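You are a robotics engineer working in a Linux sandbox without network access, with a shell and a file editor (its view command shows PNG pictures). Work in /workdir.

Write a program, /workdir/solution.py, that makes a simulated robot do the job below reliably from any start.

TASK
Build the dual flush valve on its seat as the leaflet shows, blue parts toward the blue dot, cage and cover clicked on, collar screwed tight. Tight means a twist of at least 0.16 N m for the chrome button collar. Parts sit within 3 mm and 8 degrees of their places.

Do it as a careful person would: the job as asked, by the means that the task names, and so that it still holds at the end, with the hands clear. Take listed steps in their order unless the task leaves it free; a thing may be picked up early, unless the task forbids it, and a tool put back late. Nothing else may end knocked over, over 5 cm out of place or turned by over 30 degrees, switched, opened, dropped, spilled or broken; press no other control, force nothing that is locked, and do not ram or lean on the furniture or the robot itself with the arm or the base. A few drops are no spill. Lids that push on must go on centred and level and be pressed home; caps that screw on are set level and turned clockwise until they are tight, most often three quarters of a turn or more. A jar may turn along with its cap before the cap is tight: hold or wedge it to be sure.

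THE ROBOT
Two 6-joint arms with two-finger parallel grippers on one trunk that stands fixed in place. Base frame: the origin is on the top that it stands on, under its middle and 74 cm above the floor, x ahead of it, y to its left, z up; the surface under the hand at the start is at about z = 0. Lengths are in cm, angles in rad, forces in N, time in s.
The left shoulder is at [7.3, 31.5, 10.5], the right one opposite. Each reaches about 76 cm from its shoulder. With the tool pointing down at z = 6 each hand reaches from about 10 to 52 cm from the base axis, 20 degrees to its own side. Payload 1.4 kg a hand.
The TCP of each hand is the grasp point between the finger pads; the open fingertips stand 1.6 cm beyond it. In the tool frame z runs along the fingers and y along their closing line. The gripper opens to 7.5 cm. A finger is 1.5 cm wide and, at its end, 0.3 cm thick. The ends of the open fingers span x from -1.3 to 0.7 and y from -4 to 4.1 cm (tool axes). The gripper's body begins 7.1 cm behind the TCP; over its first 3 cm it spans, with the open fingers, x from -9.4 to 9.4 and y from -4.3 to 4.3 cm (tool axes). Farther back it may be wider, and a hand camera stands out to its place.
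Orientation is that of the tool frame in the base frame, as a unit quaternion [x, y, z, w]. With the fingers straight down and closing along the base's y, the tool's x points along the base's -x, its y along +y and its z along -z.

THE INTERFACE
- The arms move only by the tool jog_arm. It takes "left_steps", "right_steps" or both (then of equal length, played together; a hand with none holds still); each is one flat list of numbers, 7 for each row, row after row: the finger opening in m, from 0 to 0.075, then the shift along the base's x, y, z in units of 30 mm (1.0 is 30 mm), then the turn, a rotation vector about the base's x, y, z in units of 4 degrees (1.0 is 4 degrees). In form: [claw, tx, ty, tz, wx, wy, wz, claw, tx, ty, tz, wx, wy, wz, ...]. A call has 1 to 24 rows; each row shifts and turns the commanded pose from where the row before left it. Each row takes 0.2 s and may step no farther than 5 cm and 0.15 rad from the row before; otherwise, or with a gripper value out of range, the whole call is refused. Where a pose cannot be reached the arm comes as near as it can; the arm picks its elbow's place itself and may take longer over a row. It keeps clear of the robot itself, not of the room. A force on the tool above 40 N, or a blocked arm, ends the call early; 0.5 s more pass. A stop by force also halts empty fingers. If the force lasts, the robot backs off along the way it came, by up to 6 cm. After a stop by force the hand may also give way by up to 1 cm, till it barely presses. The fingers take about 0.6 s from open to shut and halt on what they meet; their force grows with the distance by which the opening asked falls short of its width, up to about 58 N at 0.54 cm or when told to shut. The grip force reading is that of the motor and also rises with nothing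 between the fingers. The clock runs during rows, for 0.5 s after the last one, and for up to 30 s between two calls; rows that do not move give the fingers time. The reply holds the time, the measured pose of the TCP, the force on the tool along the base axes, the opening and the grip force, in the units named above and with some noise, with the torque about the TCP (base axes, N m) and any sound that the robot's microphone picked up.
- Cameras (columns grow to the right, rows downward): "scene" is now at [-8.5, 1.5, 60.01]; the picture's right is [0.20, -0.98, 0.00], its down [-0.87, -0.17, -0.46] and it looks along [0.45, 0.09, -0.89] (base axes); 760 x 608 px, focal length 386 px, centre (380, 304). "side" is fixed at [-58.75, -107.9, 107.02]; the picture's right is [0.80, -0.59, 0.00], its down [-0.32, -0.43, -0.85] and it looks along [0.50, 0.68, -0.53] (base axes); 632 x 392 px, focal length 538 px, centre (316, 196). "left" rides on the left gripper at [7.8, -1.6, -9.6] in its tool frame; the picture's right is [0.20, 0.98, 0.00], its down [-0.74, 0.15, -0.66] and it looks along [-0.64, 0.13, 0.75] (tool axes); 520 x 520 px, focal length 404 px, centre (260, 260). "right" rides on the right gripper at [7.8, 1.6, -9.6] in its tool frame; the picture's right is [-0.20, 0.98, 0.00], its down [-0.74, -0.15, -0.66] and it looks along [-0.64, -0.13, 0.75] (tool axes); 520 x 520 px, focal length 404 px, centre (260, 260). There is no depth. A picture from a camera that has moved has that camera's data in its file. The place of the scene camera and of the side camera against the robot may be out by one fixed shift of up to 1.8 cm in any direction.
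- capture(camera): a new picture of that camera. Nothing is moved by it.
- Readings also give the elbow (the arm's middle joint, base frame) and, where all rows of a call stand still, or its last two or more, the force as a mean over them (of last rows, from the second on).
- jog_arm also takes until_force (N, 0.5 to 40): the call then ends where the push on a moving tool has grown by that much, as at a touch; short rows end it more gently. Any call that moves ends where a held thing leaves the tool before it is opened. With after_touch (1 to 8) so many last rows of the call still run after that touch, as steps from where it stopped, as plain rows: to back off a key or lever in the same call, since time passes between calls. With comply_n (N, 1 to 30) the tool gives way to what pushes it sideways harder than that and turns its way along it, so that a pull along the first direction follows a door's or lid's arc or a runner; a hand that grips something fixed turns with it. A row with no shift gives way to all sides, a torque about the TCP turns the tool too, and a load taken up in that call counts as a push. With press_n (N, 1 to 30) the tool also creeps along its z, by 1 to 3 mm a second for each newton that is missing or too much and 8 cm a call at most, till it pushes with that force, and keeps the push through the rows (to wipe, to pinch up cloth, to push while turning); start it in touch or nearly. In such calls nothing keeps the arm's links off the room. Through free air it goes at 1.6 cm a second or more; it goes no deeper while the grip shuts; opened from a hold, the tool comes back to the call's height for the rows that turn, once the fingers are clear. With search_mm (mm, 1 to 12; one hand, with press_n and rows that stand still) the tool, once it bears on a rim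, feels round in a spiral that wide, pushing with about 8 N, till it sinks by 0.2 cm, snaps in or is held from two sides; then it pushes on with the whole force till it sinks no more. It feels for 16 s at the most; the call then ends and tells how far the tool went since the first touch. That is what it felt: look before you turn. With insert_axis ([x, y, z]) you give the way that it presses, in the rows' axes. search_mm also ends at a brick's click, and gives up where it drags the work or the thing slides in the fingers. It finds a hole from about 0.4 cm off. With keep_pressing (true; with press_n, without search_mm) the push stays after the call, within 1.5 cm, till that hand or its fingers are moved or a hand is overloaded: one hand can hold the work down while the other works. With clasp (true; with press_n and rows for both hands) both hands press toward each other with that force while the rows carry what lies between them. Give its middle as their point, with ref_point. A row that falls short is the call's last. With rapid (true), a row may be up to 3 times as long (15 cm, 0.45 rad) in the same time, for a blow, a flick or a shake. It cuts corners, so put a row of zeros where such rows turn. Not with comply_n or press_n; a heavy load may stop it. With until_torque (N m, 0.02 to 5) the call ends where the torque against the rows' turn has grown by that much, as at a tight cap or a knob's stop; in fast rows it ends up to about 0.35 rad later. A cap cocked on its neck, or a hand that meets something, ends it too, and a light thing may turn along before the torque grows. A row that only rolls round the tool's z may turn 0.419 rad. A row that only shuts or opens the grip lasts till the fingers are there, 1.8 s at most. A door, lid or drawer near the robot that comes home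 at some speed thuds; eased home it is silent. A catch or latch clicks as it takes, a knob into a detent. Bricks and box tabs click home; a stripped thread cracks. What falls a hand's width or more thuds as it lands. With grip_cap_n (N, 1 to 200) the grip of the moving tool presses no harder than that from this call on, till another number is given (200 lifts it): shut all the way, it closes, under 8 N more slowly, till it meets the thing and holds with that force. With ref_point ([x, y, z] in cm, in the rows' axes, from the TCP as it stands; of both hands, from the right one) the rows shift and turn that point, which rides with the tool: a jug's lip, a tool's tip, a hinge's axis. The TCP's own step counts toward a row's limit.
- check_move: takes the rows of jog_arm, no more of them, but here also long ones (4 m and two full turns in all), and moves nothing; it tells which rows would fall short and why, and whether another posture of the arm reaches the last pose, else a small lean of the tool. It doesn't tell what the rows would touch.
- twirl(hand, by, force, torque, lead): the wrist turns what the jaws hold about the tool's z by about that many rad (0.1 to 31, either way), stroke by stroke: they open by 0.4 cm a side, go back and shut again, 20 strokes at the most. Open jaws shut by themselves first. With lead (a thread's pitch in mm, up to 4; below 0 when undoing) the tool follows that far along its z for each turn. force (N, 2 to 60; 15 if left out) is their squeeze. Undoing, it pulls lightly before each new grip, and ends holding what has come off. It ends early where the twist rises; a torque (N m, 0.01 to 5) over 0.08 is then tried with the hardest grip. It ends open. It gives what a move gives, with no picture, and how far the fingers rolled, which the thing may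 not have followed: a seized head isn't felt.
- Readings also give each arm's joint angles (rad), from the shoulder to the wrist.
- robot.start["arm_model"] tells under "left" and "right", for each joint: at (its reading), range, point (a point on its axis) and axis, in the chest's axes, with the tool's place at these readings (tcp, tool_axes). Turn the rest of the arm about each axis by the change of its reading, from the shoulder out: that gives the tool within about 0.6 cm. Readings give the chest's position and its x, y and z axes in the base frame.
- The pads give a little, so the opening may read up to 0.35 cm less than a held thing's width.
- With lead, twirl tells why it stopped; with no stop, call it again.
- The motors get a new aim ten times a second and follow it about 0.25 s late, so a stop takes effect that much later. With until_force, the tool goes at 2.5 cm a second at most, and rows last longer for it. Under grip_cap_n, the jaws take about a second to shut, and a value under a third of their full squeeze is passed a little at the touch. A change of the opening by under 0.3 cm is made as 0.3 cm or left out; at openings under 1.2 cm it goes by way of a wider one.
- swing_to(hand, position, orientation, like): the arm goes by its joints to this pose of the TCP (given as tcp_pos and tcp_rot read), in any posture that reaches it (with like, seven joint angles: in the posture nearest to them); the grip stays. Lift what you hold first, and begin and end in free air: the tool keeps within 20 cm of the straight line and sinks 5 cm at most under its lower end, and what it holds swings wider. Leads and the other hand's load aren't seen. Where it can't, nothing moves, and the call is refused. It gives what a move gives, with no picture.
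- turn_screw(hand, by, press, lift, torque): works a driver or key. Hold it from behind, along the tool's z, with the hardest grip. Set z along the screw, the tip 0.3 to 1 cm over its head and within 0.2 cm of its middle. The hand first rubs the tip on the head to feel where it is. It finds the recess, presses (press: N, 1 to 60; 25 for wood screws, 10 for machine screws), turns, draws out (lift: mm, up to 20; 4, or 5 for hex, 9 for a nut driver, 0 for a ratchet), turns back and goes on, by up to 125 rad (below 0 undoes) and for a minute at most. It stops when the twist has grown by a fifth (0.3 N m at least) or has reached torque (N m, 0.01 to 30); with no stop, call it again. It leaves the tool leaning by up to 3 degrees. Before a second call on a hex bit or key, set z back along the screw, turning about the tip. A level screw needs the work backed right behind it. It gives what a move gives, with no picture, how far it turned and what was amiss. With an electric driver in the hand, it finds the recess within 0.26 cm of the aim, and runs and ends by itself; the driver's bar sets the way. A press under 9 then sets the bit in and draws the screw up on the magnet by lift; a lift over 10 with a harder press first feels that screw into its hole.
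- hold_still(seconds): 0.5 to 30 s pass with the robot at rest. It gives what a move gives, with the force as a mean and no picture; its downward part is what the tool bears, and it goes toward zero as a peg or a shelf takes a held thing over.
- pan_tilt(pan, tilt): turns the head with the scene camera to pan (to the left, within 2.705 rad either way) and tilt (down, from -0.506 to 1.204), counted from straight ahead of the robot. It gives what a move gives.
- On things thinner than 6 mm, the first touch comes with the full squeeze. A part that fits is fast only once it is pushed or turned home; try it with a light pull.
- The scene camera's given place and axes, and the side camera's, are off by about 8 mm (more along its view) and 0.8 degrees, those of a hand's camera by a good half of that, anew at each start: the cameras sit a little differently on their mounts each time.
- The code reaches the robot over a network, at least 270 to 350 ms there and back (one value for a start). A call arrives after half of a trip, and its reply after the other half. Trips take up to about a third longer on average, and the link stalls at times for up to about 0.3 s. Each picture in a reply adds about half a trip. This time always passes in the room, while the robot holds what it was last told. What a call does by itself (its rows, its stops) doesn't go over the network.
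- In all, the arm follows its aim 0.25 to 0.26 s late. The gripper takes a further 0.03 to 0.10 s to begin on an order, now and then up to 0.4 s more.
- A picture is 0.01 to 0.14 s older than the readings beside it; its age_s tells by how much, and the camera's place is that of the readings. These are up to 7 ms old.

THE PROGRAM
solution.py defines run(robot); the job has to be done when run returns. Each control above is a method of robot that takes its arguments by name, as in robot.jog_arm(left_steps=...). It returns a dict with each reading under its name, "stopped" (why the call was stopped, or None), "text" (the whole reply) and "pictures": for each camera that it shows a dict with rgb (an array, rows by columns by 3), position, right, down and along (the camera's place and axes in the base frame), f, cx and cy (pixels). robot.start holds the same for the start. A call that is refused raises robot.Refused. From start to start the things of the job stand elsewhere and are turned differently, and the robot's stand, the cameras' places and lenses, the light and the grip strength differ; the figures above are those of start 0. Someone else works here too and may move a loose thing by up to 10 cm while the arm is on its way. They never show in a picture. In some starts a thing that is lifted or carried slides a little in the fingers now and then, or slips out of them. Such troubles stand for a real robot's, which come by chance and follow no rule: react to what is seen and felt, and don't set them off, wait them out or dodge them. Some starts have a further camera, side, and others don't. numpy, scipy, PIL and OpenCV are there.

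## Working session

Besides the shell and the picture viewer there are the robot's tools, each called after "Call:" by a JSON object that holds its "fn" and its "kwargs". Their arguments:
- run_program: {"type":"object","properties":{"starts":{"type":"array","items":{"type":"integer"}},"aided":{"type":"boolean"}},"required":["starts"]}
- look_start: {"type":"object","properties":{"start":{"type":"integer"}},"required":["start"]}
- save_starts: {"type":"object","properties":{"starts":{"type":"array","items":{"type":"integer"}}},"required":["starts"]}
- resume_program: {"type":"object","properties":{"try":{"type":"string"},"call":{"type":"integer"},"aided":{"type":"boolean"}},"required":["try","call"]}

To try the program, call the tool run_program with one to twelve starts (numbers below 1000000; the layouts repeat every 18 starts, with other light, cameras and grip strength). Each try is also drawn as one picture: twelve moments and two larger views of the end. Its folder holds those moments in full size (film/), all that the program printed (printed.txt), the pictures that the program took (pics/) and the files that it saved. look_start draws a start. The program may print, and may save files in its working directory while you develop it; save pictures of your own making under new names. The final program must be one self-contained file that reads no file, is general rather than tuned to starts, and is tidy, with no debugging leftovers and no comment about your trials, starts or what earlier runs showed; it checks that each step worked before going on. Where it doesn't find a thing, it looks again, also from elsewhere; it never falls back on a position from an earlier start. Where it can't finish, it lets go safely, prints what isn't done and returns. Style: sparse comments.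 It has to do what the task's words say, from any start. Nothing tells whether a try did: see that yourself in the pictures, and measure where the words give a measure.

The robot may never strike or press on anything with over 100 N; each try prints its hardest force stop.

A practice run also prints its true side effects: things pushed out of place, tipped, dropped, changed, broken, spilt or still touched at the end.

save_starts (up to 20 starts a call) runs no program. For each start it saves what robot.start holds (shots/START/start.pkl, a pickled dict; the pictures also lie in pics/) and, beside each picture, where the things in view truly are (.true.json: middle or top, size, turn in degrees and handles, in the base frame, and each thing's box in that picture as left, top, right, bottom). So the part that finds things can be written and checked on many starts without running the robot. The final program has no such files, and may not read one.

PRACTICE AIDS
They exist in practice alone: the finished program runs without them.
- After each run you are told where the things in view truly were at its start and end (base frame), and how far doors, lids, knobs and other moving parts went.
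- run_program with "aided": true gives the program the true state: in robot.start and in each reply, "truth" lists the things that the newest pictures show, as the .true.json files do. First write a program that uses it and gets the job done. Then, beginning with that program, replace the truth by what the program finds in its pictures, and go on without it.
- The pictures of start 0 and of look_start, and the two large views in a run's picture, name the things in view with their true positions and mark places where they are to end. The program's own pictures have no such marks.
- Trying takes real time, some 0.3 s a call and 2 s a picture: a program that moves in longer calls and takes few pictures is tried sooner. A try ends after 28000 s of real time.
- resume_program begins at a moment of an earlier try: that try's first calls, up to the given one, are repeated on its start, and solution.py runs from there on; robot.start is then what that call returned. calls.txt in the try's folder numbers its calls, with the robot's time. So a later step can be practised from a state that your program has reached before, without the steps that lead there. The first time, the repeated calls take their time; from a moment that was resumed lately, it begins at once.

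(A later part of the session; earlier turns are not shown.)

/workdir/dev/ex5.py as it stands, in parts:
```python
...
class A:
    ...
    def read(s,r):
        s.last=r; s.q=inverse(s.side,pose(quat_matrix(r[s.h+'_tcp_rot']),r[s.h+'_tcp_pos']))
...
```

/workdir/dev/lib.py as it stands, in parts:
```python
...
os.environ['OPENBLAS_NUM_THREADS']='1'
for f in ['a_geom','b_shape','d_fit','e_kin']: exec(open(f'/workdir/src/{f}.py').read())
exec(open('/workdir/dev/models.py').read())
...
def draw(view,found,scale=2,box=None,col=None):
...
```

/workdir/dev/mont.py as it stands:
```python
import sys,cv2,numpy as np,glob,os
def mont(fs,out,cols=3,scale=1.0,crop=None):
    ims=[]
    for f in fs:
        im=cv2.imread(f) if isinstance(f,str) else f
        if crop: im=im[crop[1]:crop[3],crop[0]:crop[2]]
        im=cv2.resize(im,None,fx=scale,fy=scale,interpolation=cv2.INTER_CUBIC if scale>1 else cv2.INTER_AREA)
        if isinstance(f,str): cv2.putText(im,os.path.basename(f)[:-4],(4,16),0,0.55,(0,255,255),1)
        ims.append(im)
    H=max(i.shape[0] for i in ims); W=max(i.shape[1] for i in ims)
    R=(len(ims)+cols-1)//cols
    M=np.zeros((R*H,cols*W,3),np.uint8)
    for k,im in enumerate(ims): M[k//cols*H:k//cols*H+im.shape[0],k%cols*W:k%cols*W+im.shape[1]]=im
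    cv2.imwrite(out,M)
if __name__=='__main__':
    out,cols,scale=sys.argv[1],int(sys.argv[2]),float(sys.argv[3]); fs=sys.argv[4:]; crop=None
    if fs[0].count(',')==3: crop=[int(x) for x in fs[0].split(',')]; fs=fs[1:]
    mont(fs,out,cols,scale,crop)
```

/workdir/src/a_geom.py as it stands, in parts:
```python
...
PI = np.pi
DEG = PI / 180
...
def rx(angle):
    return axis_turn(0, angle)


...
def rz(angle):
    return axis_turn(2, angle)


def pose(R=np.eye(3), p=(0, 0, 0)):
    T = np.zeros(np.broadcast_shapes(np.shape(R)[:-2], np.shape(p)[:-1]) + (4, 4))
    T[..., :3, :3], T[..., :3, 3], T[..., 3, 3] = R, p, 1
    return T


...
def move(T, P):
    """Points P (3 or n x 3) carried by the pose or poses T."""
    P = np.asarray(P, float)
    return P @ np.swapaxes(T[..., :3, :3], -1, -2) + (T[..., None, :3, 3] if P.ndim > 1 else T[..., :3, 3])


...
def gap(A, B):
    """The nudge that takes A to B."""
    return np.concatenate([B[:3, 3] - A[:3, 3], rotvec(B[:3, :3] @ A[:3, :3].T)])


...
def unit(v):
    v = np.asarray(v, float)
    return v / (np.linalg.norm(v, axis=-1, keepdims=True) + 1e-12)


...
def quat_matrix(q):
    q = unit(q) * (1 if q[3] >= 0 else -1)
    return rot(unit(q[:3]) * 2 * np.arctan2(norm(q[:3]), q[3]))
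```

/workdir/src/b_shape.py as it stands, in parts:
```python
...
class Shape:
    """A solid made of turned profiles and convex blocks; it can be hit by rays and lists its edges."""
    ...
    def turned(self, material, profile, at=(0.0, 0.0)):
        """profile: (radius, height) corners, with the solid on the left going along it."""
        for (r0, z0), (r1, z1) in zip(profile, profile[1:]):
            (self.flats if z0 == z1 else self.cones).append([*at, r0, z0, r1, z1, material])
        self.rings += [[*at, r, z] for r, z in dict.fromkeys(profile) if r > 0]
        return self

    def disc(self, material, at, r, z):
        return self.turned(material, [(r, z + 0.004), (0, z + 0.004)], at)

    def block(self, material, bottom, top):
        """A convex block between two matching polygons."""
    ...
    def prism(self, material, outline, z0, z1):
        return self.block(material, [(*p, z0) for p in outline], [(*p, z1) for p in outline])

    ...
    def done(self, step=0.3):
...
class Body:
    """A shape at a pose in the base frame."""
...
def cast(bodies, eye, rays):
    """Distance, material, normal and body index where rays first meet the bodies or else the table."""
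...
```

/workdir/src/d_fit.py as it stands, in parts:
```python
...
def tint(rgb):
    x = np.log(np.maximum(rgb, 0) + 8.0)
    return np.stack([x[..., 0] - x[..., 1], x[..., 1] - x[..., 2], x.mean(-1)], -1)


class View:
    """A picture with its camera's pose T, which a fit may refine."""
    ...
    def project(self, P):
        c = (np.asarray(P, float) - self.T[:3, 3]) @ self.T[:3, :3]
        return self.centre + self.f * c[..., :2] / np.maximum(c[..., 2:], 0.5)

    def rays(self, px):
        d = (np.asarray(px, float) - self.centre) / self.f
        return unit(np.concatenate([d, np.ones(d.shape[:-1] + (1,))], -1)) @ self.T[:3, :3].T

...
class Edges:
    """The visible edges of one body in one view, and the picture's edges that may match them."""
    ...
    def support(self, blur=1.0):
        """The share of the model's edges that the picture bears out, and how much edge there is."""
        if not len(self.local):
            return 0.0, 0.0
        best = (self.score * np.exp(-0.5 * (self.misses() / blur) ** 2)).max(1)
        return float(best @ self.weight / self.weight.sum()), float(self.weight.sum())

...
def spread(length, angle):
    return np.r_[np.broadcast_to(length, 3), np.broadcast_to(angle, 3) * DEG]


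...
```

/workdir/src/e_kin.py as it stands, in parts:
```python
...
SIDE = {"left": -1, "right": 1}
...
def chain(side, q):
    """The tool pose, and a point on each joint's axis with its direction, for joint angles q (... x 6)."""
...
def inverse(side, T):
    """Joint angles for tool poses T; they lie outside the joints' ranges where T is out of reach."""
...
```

View /workdir/v/a.png

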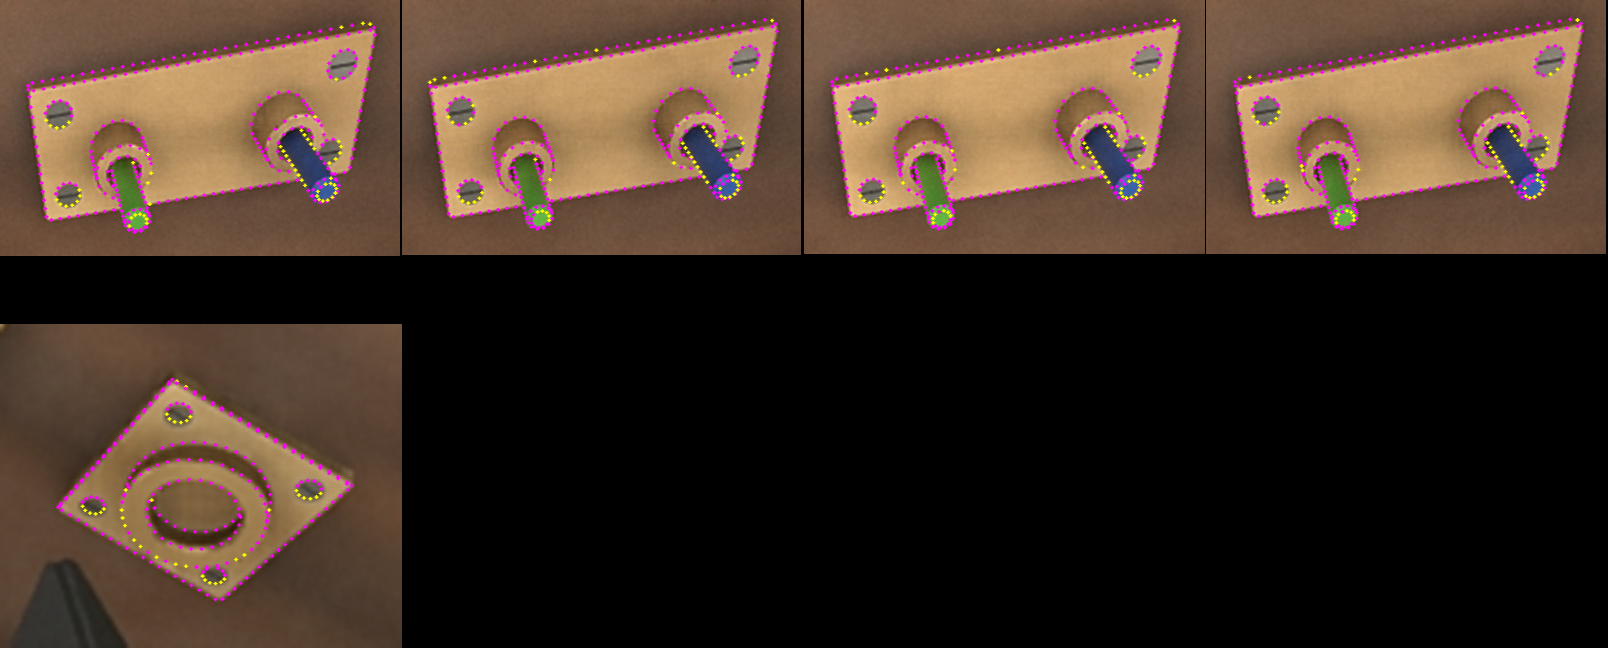

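```bash
cd /workdir; cat > src/c_parts.py <<'E'
def ring(material, inner, outer, height, bevel=0.0, mouth=0.0):
    """A ring with bevelled outer corners and a bevelled bore."""
    profile = [(inner + mouth, 0), (outer - bevel, 0), (outer, bevel), (outer, height - bevel), (outer - bevel, height),
               (inner + mouth, height), (inner, height - mouth), (inner, mouth), (inner + mouth, 0)]
    return Shape().turned(material, [p for p, before in zip(profile, [None] + profile) if p != before])


def seat_shape():
    s = Shape().box(WOOD, -8.2, 8.2, -5.2, 5.2, 0, 1.2).turned(WHITE, [(3.9, 1.2), (3.9, 2.4), (0, 2.4)])
    s.turned(WHITE, [(2.95, 2.4), (2.95, 2.65), (2.8, 2.8), (2.6, 2.8), (2.45, 2.65), (2.45, 2.4)])
    s.disc(BLACK, (0, 0), 1.17, 2.4)
    for a in (-1, 1):
        s.box(WHITE, 3 * a, 6.2 * a, -1.28, 1.28, 1.2, 2.398).disc(BLUE if a > 0 else GREEN, (7.2 * a, 0), 0.68, 1.2)
        for b in (-1, 1):
            s.box(WHITE, 4.4 * a, 6 * a, 0.85 * b, 1.28 * b, 2.4, 2.95).disc(STEEL, (7.5 * a, 4.5 * b), 0.33, 1.2)
    return s.done(0.4)


def stand_shape():
    s = Shape().box(WOOD, -4.2, 4.2, -1.8, 1.8, 0, 0.6)
    for a in (-1, 1):
        s.turned(WOOD, [(0.7, 0.6), (0.7, 2), (0.4, 2), (0.4, 0.6)], (2.1 * a, 0))
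        for b in (-1, 1):
            s.disc(STEEL, (3.5 * a, 1.1 * b), 0.33, 0.6)
    return s.done(0.25)


def nest_shape():
    s = Shape().box(WOOD, -2.5, 2.5, -2.5, 2.5, 0, 0.6)
    return s.turned(WOOD, [(1.7, 0.6), (1.7, 1.3), (1.1, 1.3), (1.1, 0.6)]).done()


def leaflet_shape():
    corners = np.array([(-1, -1), (1, -1), (1, 1), (-1, 1)])
    return Shape().block(WHITE, np.c_[corners * (9.65, 21), np.zeros(4)], np.c_[corners * (0.2, 21), np.full(4, 26.5)]).done(1)


def tube_shape():
    return Shape().turned(GREY, [(0.78, 0), (1, 0), (1, 0.7), (2.1, 0.7), (2.1, 1), (2, 1.1), (1.09, 1.1), (1.09, 7.7),
                                 (0.99, 7.8), (0.78, 7.8), (0.78, 0)]).done()


def cage_shape():
    s = ring(WHITE, 3.02, 3.5, 0.9).turned(WHITE, [(2.58, 3.4), (2.8, 3.4), (2.8, 8.8), (2.58, 8.8), (2.58, 3.4)])
    for a in (-1, 1):
        s.box(WHITE, 3.3 * a, 6 * a, -0.78, 0.78, 0.002, 0.898)
        s.turned(BLUE if a > 0 else GREEN, [(0.7, 0.9), (0.7, 2.96), (0.3, 2.96), (0.3, 10.3), (0.2, 10.4), (0, 10.4)],
                 (5 * a, 0))
    for k in range(4):
        ends = [[(r0, -0.5, z), (r1, -0.5, z), (r1, 0.5, z), (r0, 0.5, z)] for r0, r1, z in ((3.05, 3.47, 0.8), (2.48, 2.9, 3.7))]
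        s.block(WHITE, *(np.array(ends) @ rz(PI / 4 + k * PI / 2).T))
    return s.done(0.35)


def cover_shape():
    s = Shape().turned(GREY, [(0, 0), (2.8, 0), (2.8, 0.8), (2.7, 0.9), (2.4, 0.9), (2.4, 2.15), (2.25, 2.3), (2.08, 2.3),
                              (2.08, 0.8), (0, 0.8)])
    for a in (-1, 1):
        s.turned(GREY, [(0.64, 0.8), (0.64, 2.4), (0.45, 2.4), (0.33, 2.28), (0.33, 0.8)], (a, 0))
        s.box(GREY, 2.6 * a, 4.55 * a, -0.6, 0.6, 0.002, 0.818)
        s.turned(GREY, [(0.32, 0), (0.8, 0), (0.8, 0.82), (0.32, 0.82), (0.32, 0)], (5 * a, 0))
    return s.done(0.25)


def collar_shape():
    return Shape().turned(CHROME, [(2.5, 0), (2.85, 0), (2.85, 1.5), (2.8, 1.5), (2.8, 3.25), (2.65, 3.4), (2.25, 3.4),
                                   (2.13, 3.28), (2.13, 1.4), (2.5, 1.4), (2.5, 0)]).done()


def rod_shape(colour):
    return Shape().turned(colour, [(0, 0), (0.22, 0), (0.29, 0.08), (0.29, 3.72), (0.22, 3.8), (0, 3.8)]).done(0.2)


def button_shape(colour):
    a = np.linspace(-1, 1, 13) * np.arccos(0.08 / 2.045)
    return Shape().prism(WHITE, 2.045 * np.c_[np.cos(a), np.sin(a)], 0, 2.2).disc(colour, (1.03, 0), 0.58, 2.2).done(0.25)


def finger_shape(side):
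    """One finger in tool axes, with its tip's inner face at y = 0."""
    levels = [(1.6, -0.3, 0.28), (1.2, -0.8, 0.38), (-1.02, -2.96, 0.76), (-3.33, -4.95, 1.71), (-5.12, -8.15, 2.45)]
    sections = [[(x, side * y, z) for x, y in ((0.72, lean), (far, lean), (far, back), (0.72, back))]
                for z, far, back in levels for lean in [0.053 * (1.6 - z) - 0.04]]
    s = Shape()
    for a, b in zip(sections, sections[1:]):
        s.block(FINGER, a, b)
    return s.done(0.25)


E
cd dev; python - <<'E'
s=open('lib.py').read()
s=s.replace("['a_geom','b_shape','d_fit','e_kin']","['a_geom','b_shape','c_parts','d_fit','e_kin']")
s+='''
SH={'washer':ring(RED,1.1,2.4,1.0,0.1,0.1).done(),'tube':tube_shape(),'cage':cage_shape(),'blue float':ring(BLUE,.34,1.8,4.2,.2,.15).done(.25),'green float':ring(GREEN,.34,1.5,2.6,.2,.15).done(.25),'cover':cover_shape(),'collar':collar_shape(),'blue rod':rod_shape(BLUE),'green rod':rod_shape(GREEN),'blue button':button_shape(BLUE),'green button':button_shape(GREEN),'leaflet':leaflet_shape()}
def short(n):
    w=n.split(); return w[0]+' '+w[-1] if w[0] in('blue','green') else w[-1]
def truth_pose(t):
    n=short(t['name']); R=rz(t['yaw']*DEG); c=np.array([0,0,t['size'][2]/2])
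    if n=='cage' and t['tilt']>45: R=R@rz(PI)@rx(-95*DEG)
    if n=='blue button': R=R@rz(PI)
    if n=='leaflet': R=R@rz(PI/2)
    if 'button' in n: c[0]=1.05
    return pose(R,t['centre']-R@c)
def start_truth(k):
    out={}
    for f in glob.glob(f'/workdir/shots/{k}/pics/000_*.true.json'):
        t=json.load(open(f)); t=t if isinstance(t,list) else t['things']
        for x in t: out[short(x['name'])]=truth_pose(x)
    return out
'''
open('lib.py','w').write(s)
E
cat > t13.py <<'E'
from lib import *
from collections import defaultdict
ST=defaultdict(list); ims=[]
for k in range(18):
    st=pickle.load(open(f'../shots/{k}/start.pkl','rb')); v=View(st['pictures']['scene']); tr=start_truth(k)
    B={n:Body(SH[n],T) for n,T in tr.items()}; bs=list(B.values()); T0=v.T.copy()
    found,_=fit([(v,b) for n,b in B.items() if n!='leaflet'],bs,[v],[Tie(v,spread(1,1))],(12,10,8,5,3,2))
    print(k,gap(T0,v.T)*[1,1,1,57,57,57],v.bias,'f',v.f,{n[:7]:round(e.support()[0],2) for n,e in zip([n for n in B if n!='leaflet'],found)})
    g=np.stack(np.meshgrid(np.arange(v.size[0]),np.arange(v.size[1])),-1).reshape(-1,2)
    d,m,nn,o=cast(bs,v.T[:3,3],v.rays(g)); c=(tint(v.smooth)-v.bias).reshape(-1,3)
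    key=(o*100+m*3+np.digitize(nn[:,2],[0.3,0.8])+100).reshape(v.size[::-1]).astype(np.float32)
    inner=(cv2.erode(key,np.ones((3,3)))==cv2.dilate(key,np.ones((3,3)))).ravel()
    for (i,n),e in zip([(i,n) for i,n in enumerate(B)],bs):
        for mm in np.unique(m[o==i]):
            for lv in range(3):
                s=inner&(o==i)&(m==mm)&(np.digitize(nn[:,2],[0.3,0.8])==lv)
                if s.sum()>3: ST[n,mm,lv].append(np.r_[np.median(c[s],0),np.percentile(c[s,2],[10,90])])
    if k in(3,8,12,15):
        F=found+[Edges(v,B['leaflet'],bs)] if 'leaflet' in B else found
        ims.append(draw(v,F,1.5,(60,0,700,460)))
for key in sorted(ST): a=np.array(ST[key]); print(key[0].ljust(13),key[1],key[2],len(a),np.median(a,0),1.48*np.median(np.abs(a-np.median(a,0)),0))
mont(ims,'../v/a.png',2)
E
python t13.py
```

```text
0 [ 1.32 -0.37  0.81  0.24  0.    0.07] [-0.12 -0.05  4.39] f 385.5 {'washer': 0.48, 'tube': 0.69, 'blue fl': 0.46, 'green f': 0.68, 'blue ro': 0.14, 'blue bu': 0.4, 'green r': 0.35, 'green b': 0.84, 'cage': 0.69, 'cover': 0.58, 'collar': 0.58}
1 [ 0.13 -0.04  0.34 -0.03  0.71 -0.02] [-0.07 -0.02  4.53] f 364.3 {'washer': 0.68, 'tube': 0.62, 'blue fl': 0.57, 'green f': 0.76, 'blue bu': 0.4, 'green b': 0.53, 'cage': 0.31, 'cover': 0.57, 'collar': 0.53}
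2 [-0.57 -0.8  -0.45  0.42 -0.14  0.24] [-0.02  0.02  4.57] f 351.3 {'washer': 0.67, 'tube': 0.75, 'blue fl': 0.65, 'green f': 0.85, 'blue bu': 0.54, 'green r': 0.38, 'green b': 0.85, 'cage': 0.25, 'cover': 0.68, 'collar': 0.55}
3 [ 0.59  0.9   0.59 -0.43 -0.32  0.03] [-0.01  0.05  4.37] f 360.9 {'washer': 0.63, 'tube': 0.75, 'blue fl': 0.59, 'green f': 0.83, 'blue ro': 0.19, 'blue bu': 0.4, 'green r': 0.41, 'green b': 0.77, 'cage': 0.65, 'cover': 0.68, 'collar': 0.42}
4 [-0.57 -1.46  0.69 -0.21 -0.12 -0.24] [-0.05 -0.04  4.49] f 293.9 {'washer': 0.69, 'tube': 0.64, 'blue fl': 0.61, 'green f': 0.81, 'blue ro': 0.08, 'blue bu': 0.36, 'green r': 0.31, 'green b': 0.76, 'cage': 0.63, 'cover': 0.61, 'collar': 0.57}
5 [ 0.42  0.22 -0.95  1.32  0.17  0.61] [-0.07 -0.02  4.53] f 383.4 {'washer': 0.73, 'tube': 0.7, 'blue fl': 0.65, 'green f': 0.6, 'blue ro': 0.19, 'blue bu': 0.41, 'green r': 0.51, 'green b': 0.85, 'cage': 0.63, 'cover': 0.19, 'collar': 0.62}
6 [-0.07 -0.4   0.64 -0.69  1.03 -0.3 ] [-0.06 -0.03  4.55] f 388.3 {'washer': 0.72, 'tube': 0.47, 'blue fl': 0.56, 'green f': 0.73, 'blue ro': 0.14, 'blue bu': 0.42, 'green r': 0.37, 'green b': 0.84, 'cage': 0.7, 'cover': 0.63, 'collar': 0.6}
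7 [-0.27  0.99 -0.44  0.01 -0.27 -0.36] [-0.11 -0.01  4.64] f 288.9 {'washer': 0.66, 'tube': 0.72, 'blue fl': 0.63, 'green f': 0.79, 'blue bu': 0.44, 'green b': 0.81, 'cage': 0.71, 'cover': 0.58, 'collar': 0.55}
8 [-1.98 -0.28  0.84 -0.02  0.04 -0.49] [-0.12 -0.1   4.76] f 290.9 {'washer': 0.7, 'tube': 0.69, 'blue fl': 0.59, 'green f': 0.78, 'blue bu': 0.09, 'green b': 0.75, 'cage': 0.67, 'cover': 0.51, 'collar': 0.57}
9 [ 0.45  0.1   1.41 -0.56  1.17 -0.91] [-0.04  0.    4.46] f 315.2 {'washer': 0.66, 'tube': 0.66, 'blue fl': 0.35, 'green f': 0.01, 'blue ro': 0.07, 'blue bu': 0.32, 'green r': 0.36, 'green b': 0.74, 'cage': 0.58, 'cover': 0.56, 'collar': 0.52}
10 [ 0.05  0.74 -0.2  -0.25 -0.07 -0.08] [-0.01  0.    4.49] f 379.6 {'washer': 0.71, 'tube': 0.7, 'blue fl': 0.56, 'green f': 0.81, 'blue ro': 0.12, 'blue bu': 0.39, 'green r': 0.47, 'green b': 0.85, 'cage': 0.67, 'cover': 0.67, 'collar': 0.56}
11 [-1.29  1.16  0.97  0.42  0.25  0.38] [-0.06 -0.04  4.7 ] f 376.8 {'washer': 0.69, 'tube': 0.65, 'blue fl': 0.54, 'green f': 0.22, 'blue ro': 0.1, 'blue bu': 0.39, 'green r': 0.0, 'green b': 0.85, 'cage': 0.16, 'cover': 0.6, 'collar': 0.62}
12 [-0.66  0.78 -0.3  -0.71 -0.04 -0.21] [-0.03  0.03  4.55] f 326.5 {'washer': 0.69, 'tube': 0.68, 'blue fl': 0.56, 'green f': 0.77, 'blue bu': 0.48, 'green r': 0.51, 'green b': 0.77, 'cage': 0.58, 'cover': 0.54, 'collar': 0.55}
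13 [-0.19  0.26 -0.66 -0.41 -0.01  0.35] [-0.06  0.02  4.62] f 363.5 {'washer': 0.63, 'tube': 0.67, 'blue fl': 0.57, 'green f': 0.81, 'blue ro': 0.13, 'blue bu': 0.36, 'green r': 0.44, 'green b': 0.75, 'cage': 0.75, 'cover': 0.57, 'collar': 0.55}
14 [-0.29 -0.07 -1.41  0.08 -0.9  -0.32] [-0.08 -0.04  4.49] f 369.2 {'washer': 0.64, 'tube': 0.65, 'blue fl': 0.54, 'green f': 0.81, 'blue ro': 0.16, 'blue bu': 0.36, 'green r': 0.53, 'green b': 0.82, 'cage': 0.66, 'cover': 0.56, 'collar': 0.57}
15 [ 0.35 -1.21  0.36  0.59  0.41  0.45] [-0.12 -0.07  4.61] f 339.4 {'washer': 0.66, 'tube': 0.66, 'blue fl': 0.45, 'green f': 0.78, 'blue ro': 0.18, 'blue bu': 0.38, 'green r': 0.46, 'green b': 0.87, 'cage': 0.64, 'cover': 0.05, 'collar': 0.56}
16 [-0.62 -1.31 -0.58 -0.12  0.09 -0.53] [-0.09 -0.04  4.47] f 327.7 {'washer': 0.7, 'tube': 0.59, 'blue fl': 0.48, 'green f': 0.82, 'blue ro': 0.11, 'blue bu': 0.34, 'green r': 0.4, 'green b': 0.21, 'cage': 0.73, 'cover': 0.55, 'collar': 0.5}
17 [-0.    0.68  0.75  0.18 -0.27  0.09] [-0.04  0.01  4.48] f 349.5 {'washer': 0.62, 'tube': 0.66, 'blue fl': 0.54, 'green f': 0.78, 'blue ro': 0.12, 'blue bu': 0.35, 'green r': 0.47, 'green b': 0.77, 'cage': 0.58, 'cover': 0.33, 'collar': 0.63}
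blue button   2 0 18 [ 0.14  0.13  0.39 -0.03  0.59] [0.02 0.02 0.11 0.19 0.25]
blue button   2 2 17 [0.09 0.09 0.9  0.36 0.95] [0.04 0.04 0.08 0.34 0.07]
blue button   7 2 15 [-0.22 -0.44  0.08  0.07  0.17] [0.12 0.05 0.12 0.11 0.09]
blue float    7 0 18 [-0.31 -0.49 -0.47 -0.57 -0.35] [0.06 0.02 0.12 0.15 0.11]
blue float    7 2 18 [-0.37 -0.48  0.14  0.12  0.17] [0.04 0.04 0.11 0.12 0.11]
blue rod      7 0 8 [ 0.12 -0.19 -0.32 -0.38  0.23] [0.06 0.08 0.09 0.06 0.26]
cage          2 0 17 [0.11 0.12 0.44 0.24 0.63] [0.02 0.04 0.18 0.23 0.13]
cage          2 1 18 [0.09 0.1  0.85 0.63 0.9 ] [0.03 0.02 0.14 0.22 0.1 ]
cage          2 2 18 [0.09 0.09 0.91 0.75 0.93] [0.04 0.03 0.1  0.29 0.09]
cage          6 2 15 [-0.42  0.81  0.32  0.28  0.36] [0.05 0.07 0.15 0.13 0.27]
cage          7 2 15 [-0.27 -0.44  0.21  0.1   0.29] [0.07 0.03 0.19 0.13 0.29]
collar        8 0 18 [ 0.4   0.38 -0.65 -0.86 -0.37] [0.02 0.04 0.11 0.21 0.11]
collar        8 2 2 [0.1  0.12 0.48 0.31 0.6 ] [0.   0.11 1.01 0.88 0.84]
cover         3 0 17 [ 0.08  0.08 -0.15 -0.37  0.4 ] [0.01 0.02 0.26 0.27 0.23]
cover         3 2 18 [0.08 0.08 0.53 0.11 0.64] [0.01 0.01 0.18 0.24 0.07]
green button  2 0 18 [0.14 0.13 0.36 0.26 0.45] [0.02 0.02 0.17 0.17 0.13]
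green button  2 2 18 [0.09 0.09 0.94 0.93 0.96] [0.03 0.03 0.09 0.09 0.07]
green button  6 2 12 [-0.4   0.76  0.26  0.23  0.32] [0.05 0.07 0.13 0.14 0.1 ]
green float   6 0 18 [-0.44  1.02 -0.42 -0.54 -0.3 ] [0.03 0.04 0.19 0.16 0.16]
green float   6 2 18 [-0.46  0.88  0.25  0.22  0.3 ] [0.03 0.05 0.09 0.11 0.08]
green rod     6 0 10 [-0.13  0.92 -0.26 -0.36  0.11] [0.09 0.07 0.09 0.14 0.09]
leaflet       2 0 1 [ 0.15  0.19  0.01 -0.9   0.17] [0. 0. 0. 0. 0.]
leaflet       2 1 15 [0.12 0.13 0.75 0.1  0.87] [0.02 0.03 0.1  0.27 0.08]
tube          3 0 18 [ 0.11  0.1   0.14 -0.1   0.22] [0.02 0.02 0.17 0.13 0.23]
tube          3 2 17 [0.08 0.08 0.44 0.33 0.52] [0.01 0.01 0.08 0.15 0.06]
washer        5 0 3 [ 1.09  0.33 -1.02 -1.13 -0.68] [0.05 0.02 0.29 0.01 0.42]
washer        5 2 18 [0.96 0.26 0.05 0.01 0.09] [0.03 0.01 0.1  0.13 0.09]
```

View /workdir/v/a.png

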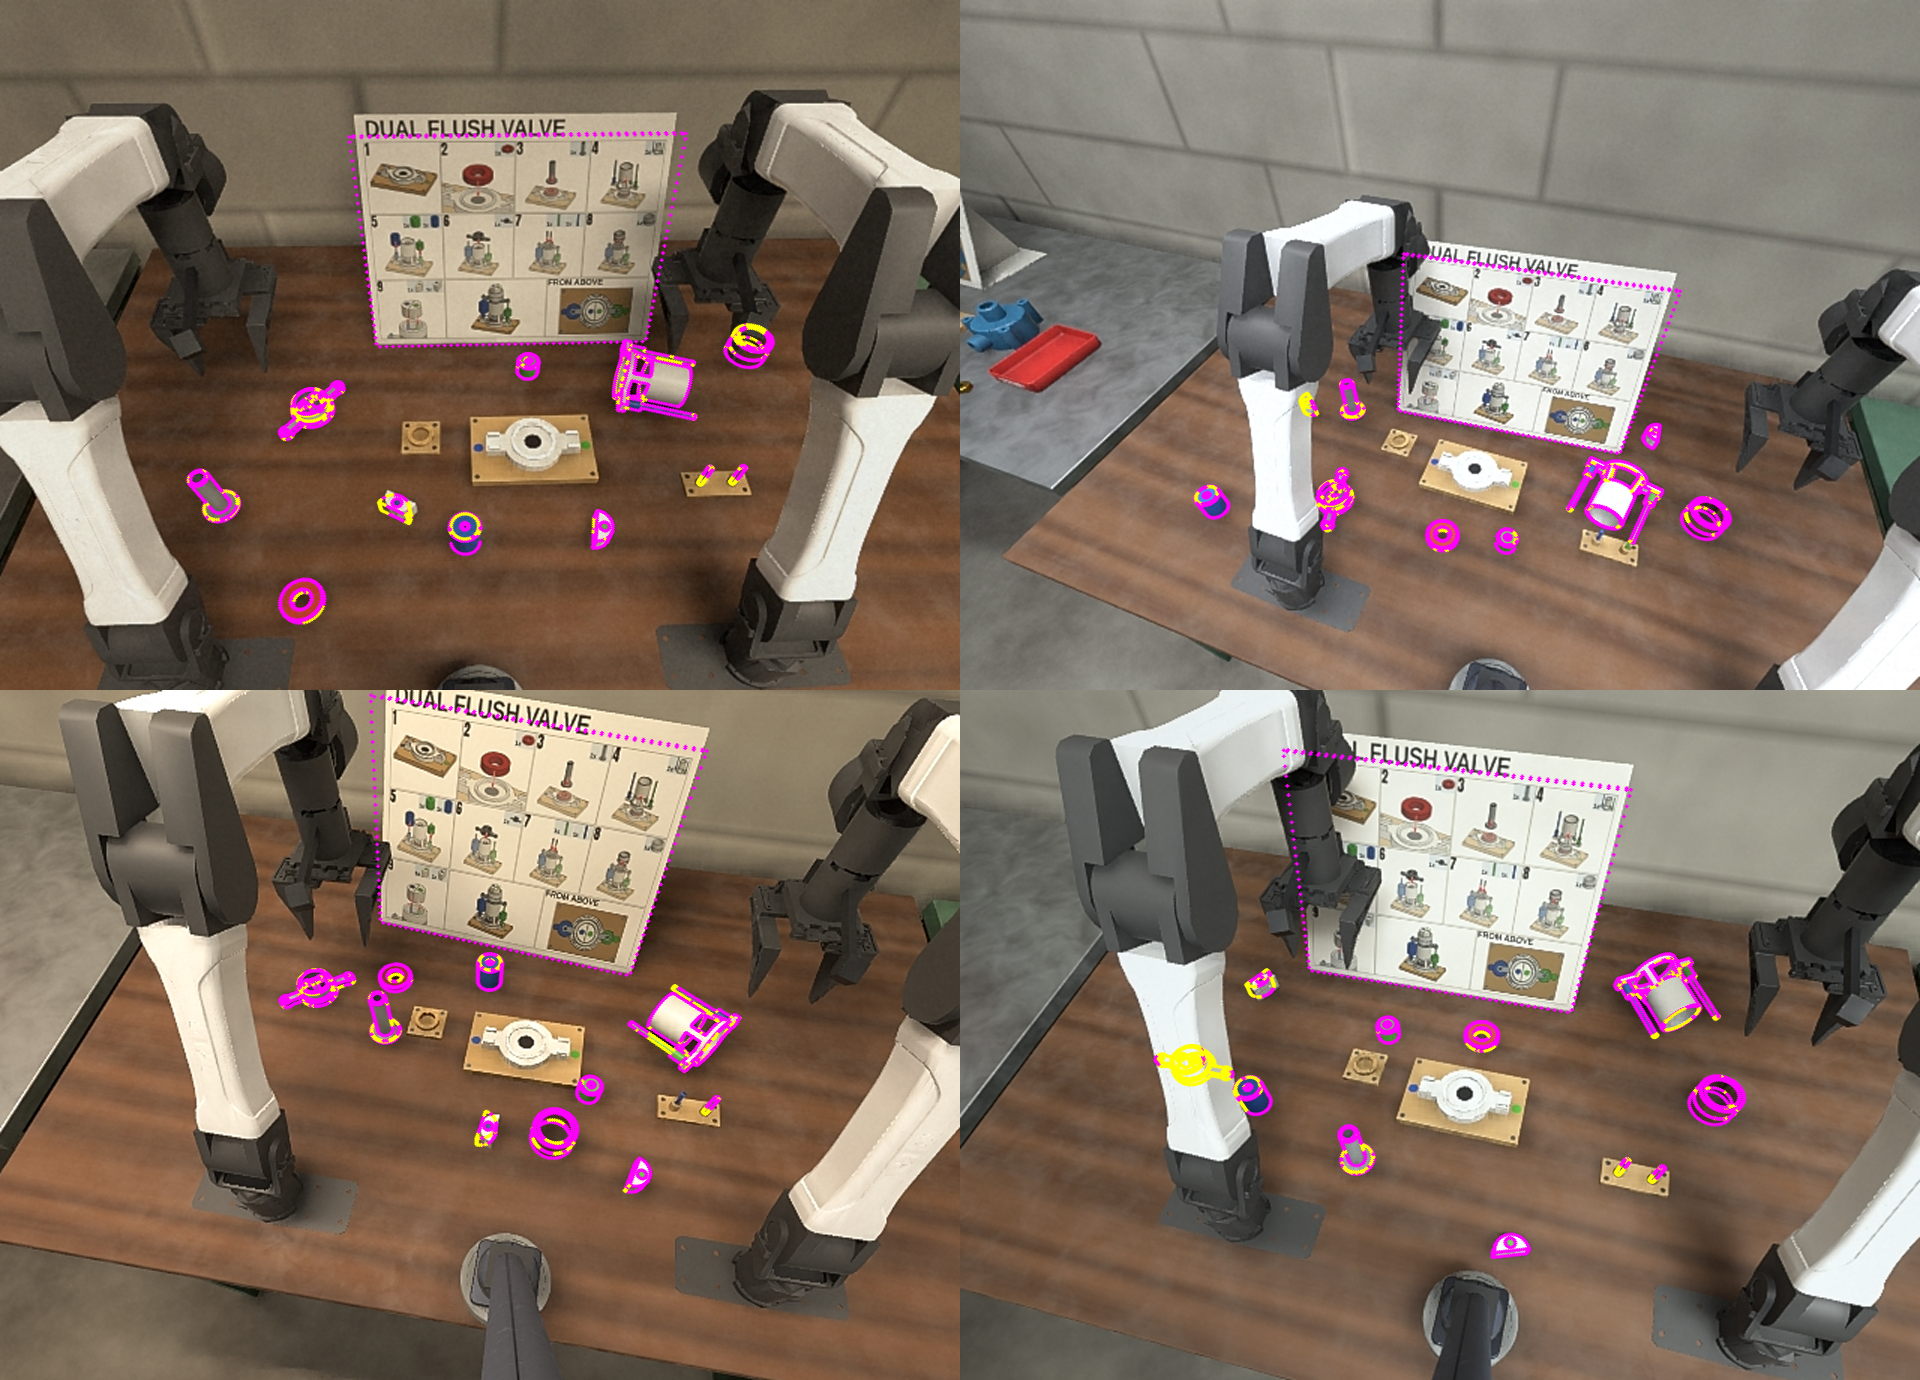

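```bash
cd /workdir; python - <<'E'
s=open('src/c_parts.py').read()
a=s.index("def leaflet_shape"); b=s.index("def tube_shape")
s=s[:a]+'''def leaflet_shape():
    foot = [(-9.65, -21, 0), (9.65, -21, 0), (9.65, 21, 0), (-9.65, 21, 0)]
    return Shape().block(WHITE, foot, [(5.5, -21, 26.4), (5.8, -21, 26.4), (5.8, 21, 26.4), (5.5, 21, 26.4)]).done(1)


'''+s[b:]
open('src/c_parts.py','w').write(s)
s=open('dev/lib.py').read()
s=s.replace("    if n=='blue button': R=R@rz(PI)\n","")
open('dev/lib.py','w').write(s)
s=open('src/e_kin.py').read()
s+='''def beads(a, b, radius, n):
    """Balls (x, y, z, radius) in a row from a to b."""
    at = np.linspace(0, 1, n)[:, None]
    centres = np.asarray(a, float)[..., None, :] * (1 - at) + np.asarray(b, float)[..., None, :] * at
    return np.concatenate([centres, np.full(centres.shape[:-1] + (1,), radius)], -1)


def carry_balls(T, balls):
    centres = move(T, balls[:, :3])
    return np.concatenate([centres, np.broadcast_to(balls[:, 3:], centres.shape[:-1] + (1,))], -1)


def arm_balls(side, q):
    """Balls that fill the arm from the shoulder to the gripper's motor."""
    T, points, axes = chain(side, q)
    _, shoulder, elbow, wrist, knuckle, _ = np.moveaxis(points, -2, 0)
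    across = axes[..., 1, :]
    along = unit(wrist - elbow)
    crook = elbow + 5.8 * np.cross(along, across) + 3 * along
    outward = -side * axes[..., 4, :]
    return np.concatenate([beads(shoulder, elbow, 4.8, 7), beads(crook, wrist, 4.3, 7),
                           beads(wrist + 4 * outward, knuckle + 6 * outward, 3.8, 2),
                           beads(knuckle, knuckle + 6 * T[..., :3, 2], 3.5, 3)], -2)


def palm_balls(side, width):
    """Balls that fill the gripper's body and camera, in tool axes."""
    rails = [beads((x, -3.2, -8.3), (x, 3.2, -8.3), 1.6, 4) for x in (-8.3, -5.7, -3.1, -0.5)]
    sleds = [beads((-8.6, s * (width / 2 + 1.3), -6.3), (-0.4, s * (width / 2 + 1.3), -6.3), 1.4, 5) for s in (-1, 1)]
    stalk = [beads((0.5, 0.5 * side, -11), (5, 1.2 * side, -10.5), 1.0, 3), [(8.4, 1.7 * side, -10.3, 2.2)]]
    return np.vstack(rails + sleds + stalk + [[(-8.8, 0, -11.5, 2.6)]])


def finger_balls(width):
    """Balls that fill both fingers, in tool axes."""
    rows = []
    for z, far, back in ((1.45, -0.45, 0.3), (1.0, -1.0, 0.41), (0.4, -1.55, 0.52), (-0.3, -2.25, 0.64), (-1.1, -3.0, 0.8),
                         (-2.1, -3.9, 1.2), (-3.3, -4.95, 1.7), (-4.6, -7.2, 2.25)):
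        r = back / 2
        n = int((0.72 - far - back) / (0.35 + r)) + 2
        rows += [beads((0.72 - r, s * (width / 2 + r), z), (far + r, s * (width / 2 + r), z), r, n) for s in (-1, 1)]
    return np.vstack(rows)


'''
open('src/e_kin.py','w').write(s)
E
cd dev; cat > t14.py <<'E'
from lib import *
ims=[]
def over(v,st,sc=1.0):
    im=np.ascontiguousarray((255*(v.rgb[...,::-1]/255.)**0.7).astype(np.uint8)); im=cv2.resize(im,None,fx=sc,fy=sc)
    for h,s in SIDE.items():
        T=pose(quat_matrix(st[h+'_tcp_rot']),st[h+'_tcp_pos']); q=inverse(s,T); w=st[h+'_gripper_width']
        for b in np.vstack([arm_balls(s,q),carry_balls(T,palm_balls(s,w)),carry_balls(T,finger_balls(w))]):
            z=(b[:3]-v.T[:3,3])@v.T[:3,2]
            if z>15: p=v.project(b[:3])*sc; cv2.circle(im,(int(p[0]),int(p[1])),int(sc*v.f*b[3]/z),(0,255,255),1)
    for P in ([(x,y*s,0) for s in(-1,1) for x in (2.5,9.5) for y in (20,40)]+[(5.5*np.cos(a),5.5*np.sin(a),0) for a in np.arange(0,6.3,.3)]+[(0,0,z) for z in range(0,50,5)]+[(x,y,0) for x in(-10,70) for y in range(-80,81,10)]+[(x,y,0) for y in(-70,70) for x in range(-10,71,10)]):
        p=v.project(P)*sc; cv2.circle(im,(int(p[0]),int(p[1])),2,(255,0,255),-1)
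    return im
for k in (3,8):
    st=pickle.load(open(f'../shots/{k}/start.pkl','rb')); ims.append(over(View(st['pictures']['scene']),st,1.3))
for k in range(18):
    st=pickle.load(open(f'../shots/{k}/start.pkl','rb'))
    if 'side' in st['pictures'] and k>0: ims.append(over(View(st['pictures']['side']),st,1.55)); break
S=pickle.load(open('../runs/006_start5/shots.pkl','rb')); ims.append(over(View(S[29]['pic']),S[29]['state'],1.5))
print(len(finger_balls(3)),len(palm_balls(1,3)))
mont(ims,'../v/a.png',2)
E
python t14.py
```

```text
72 31
```

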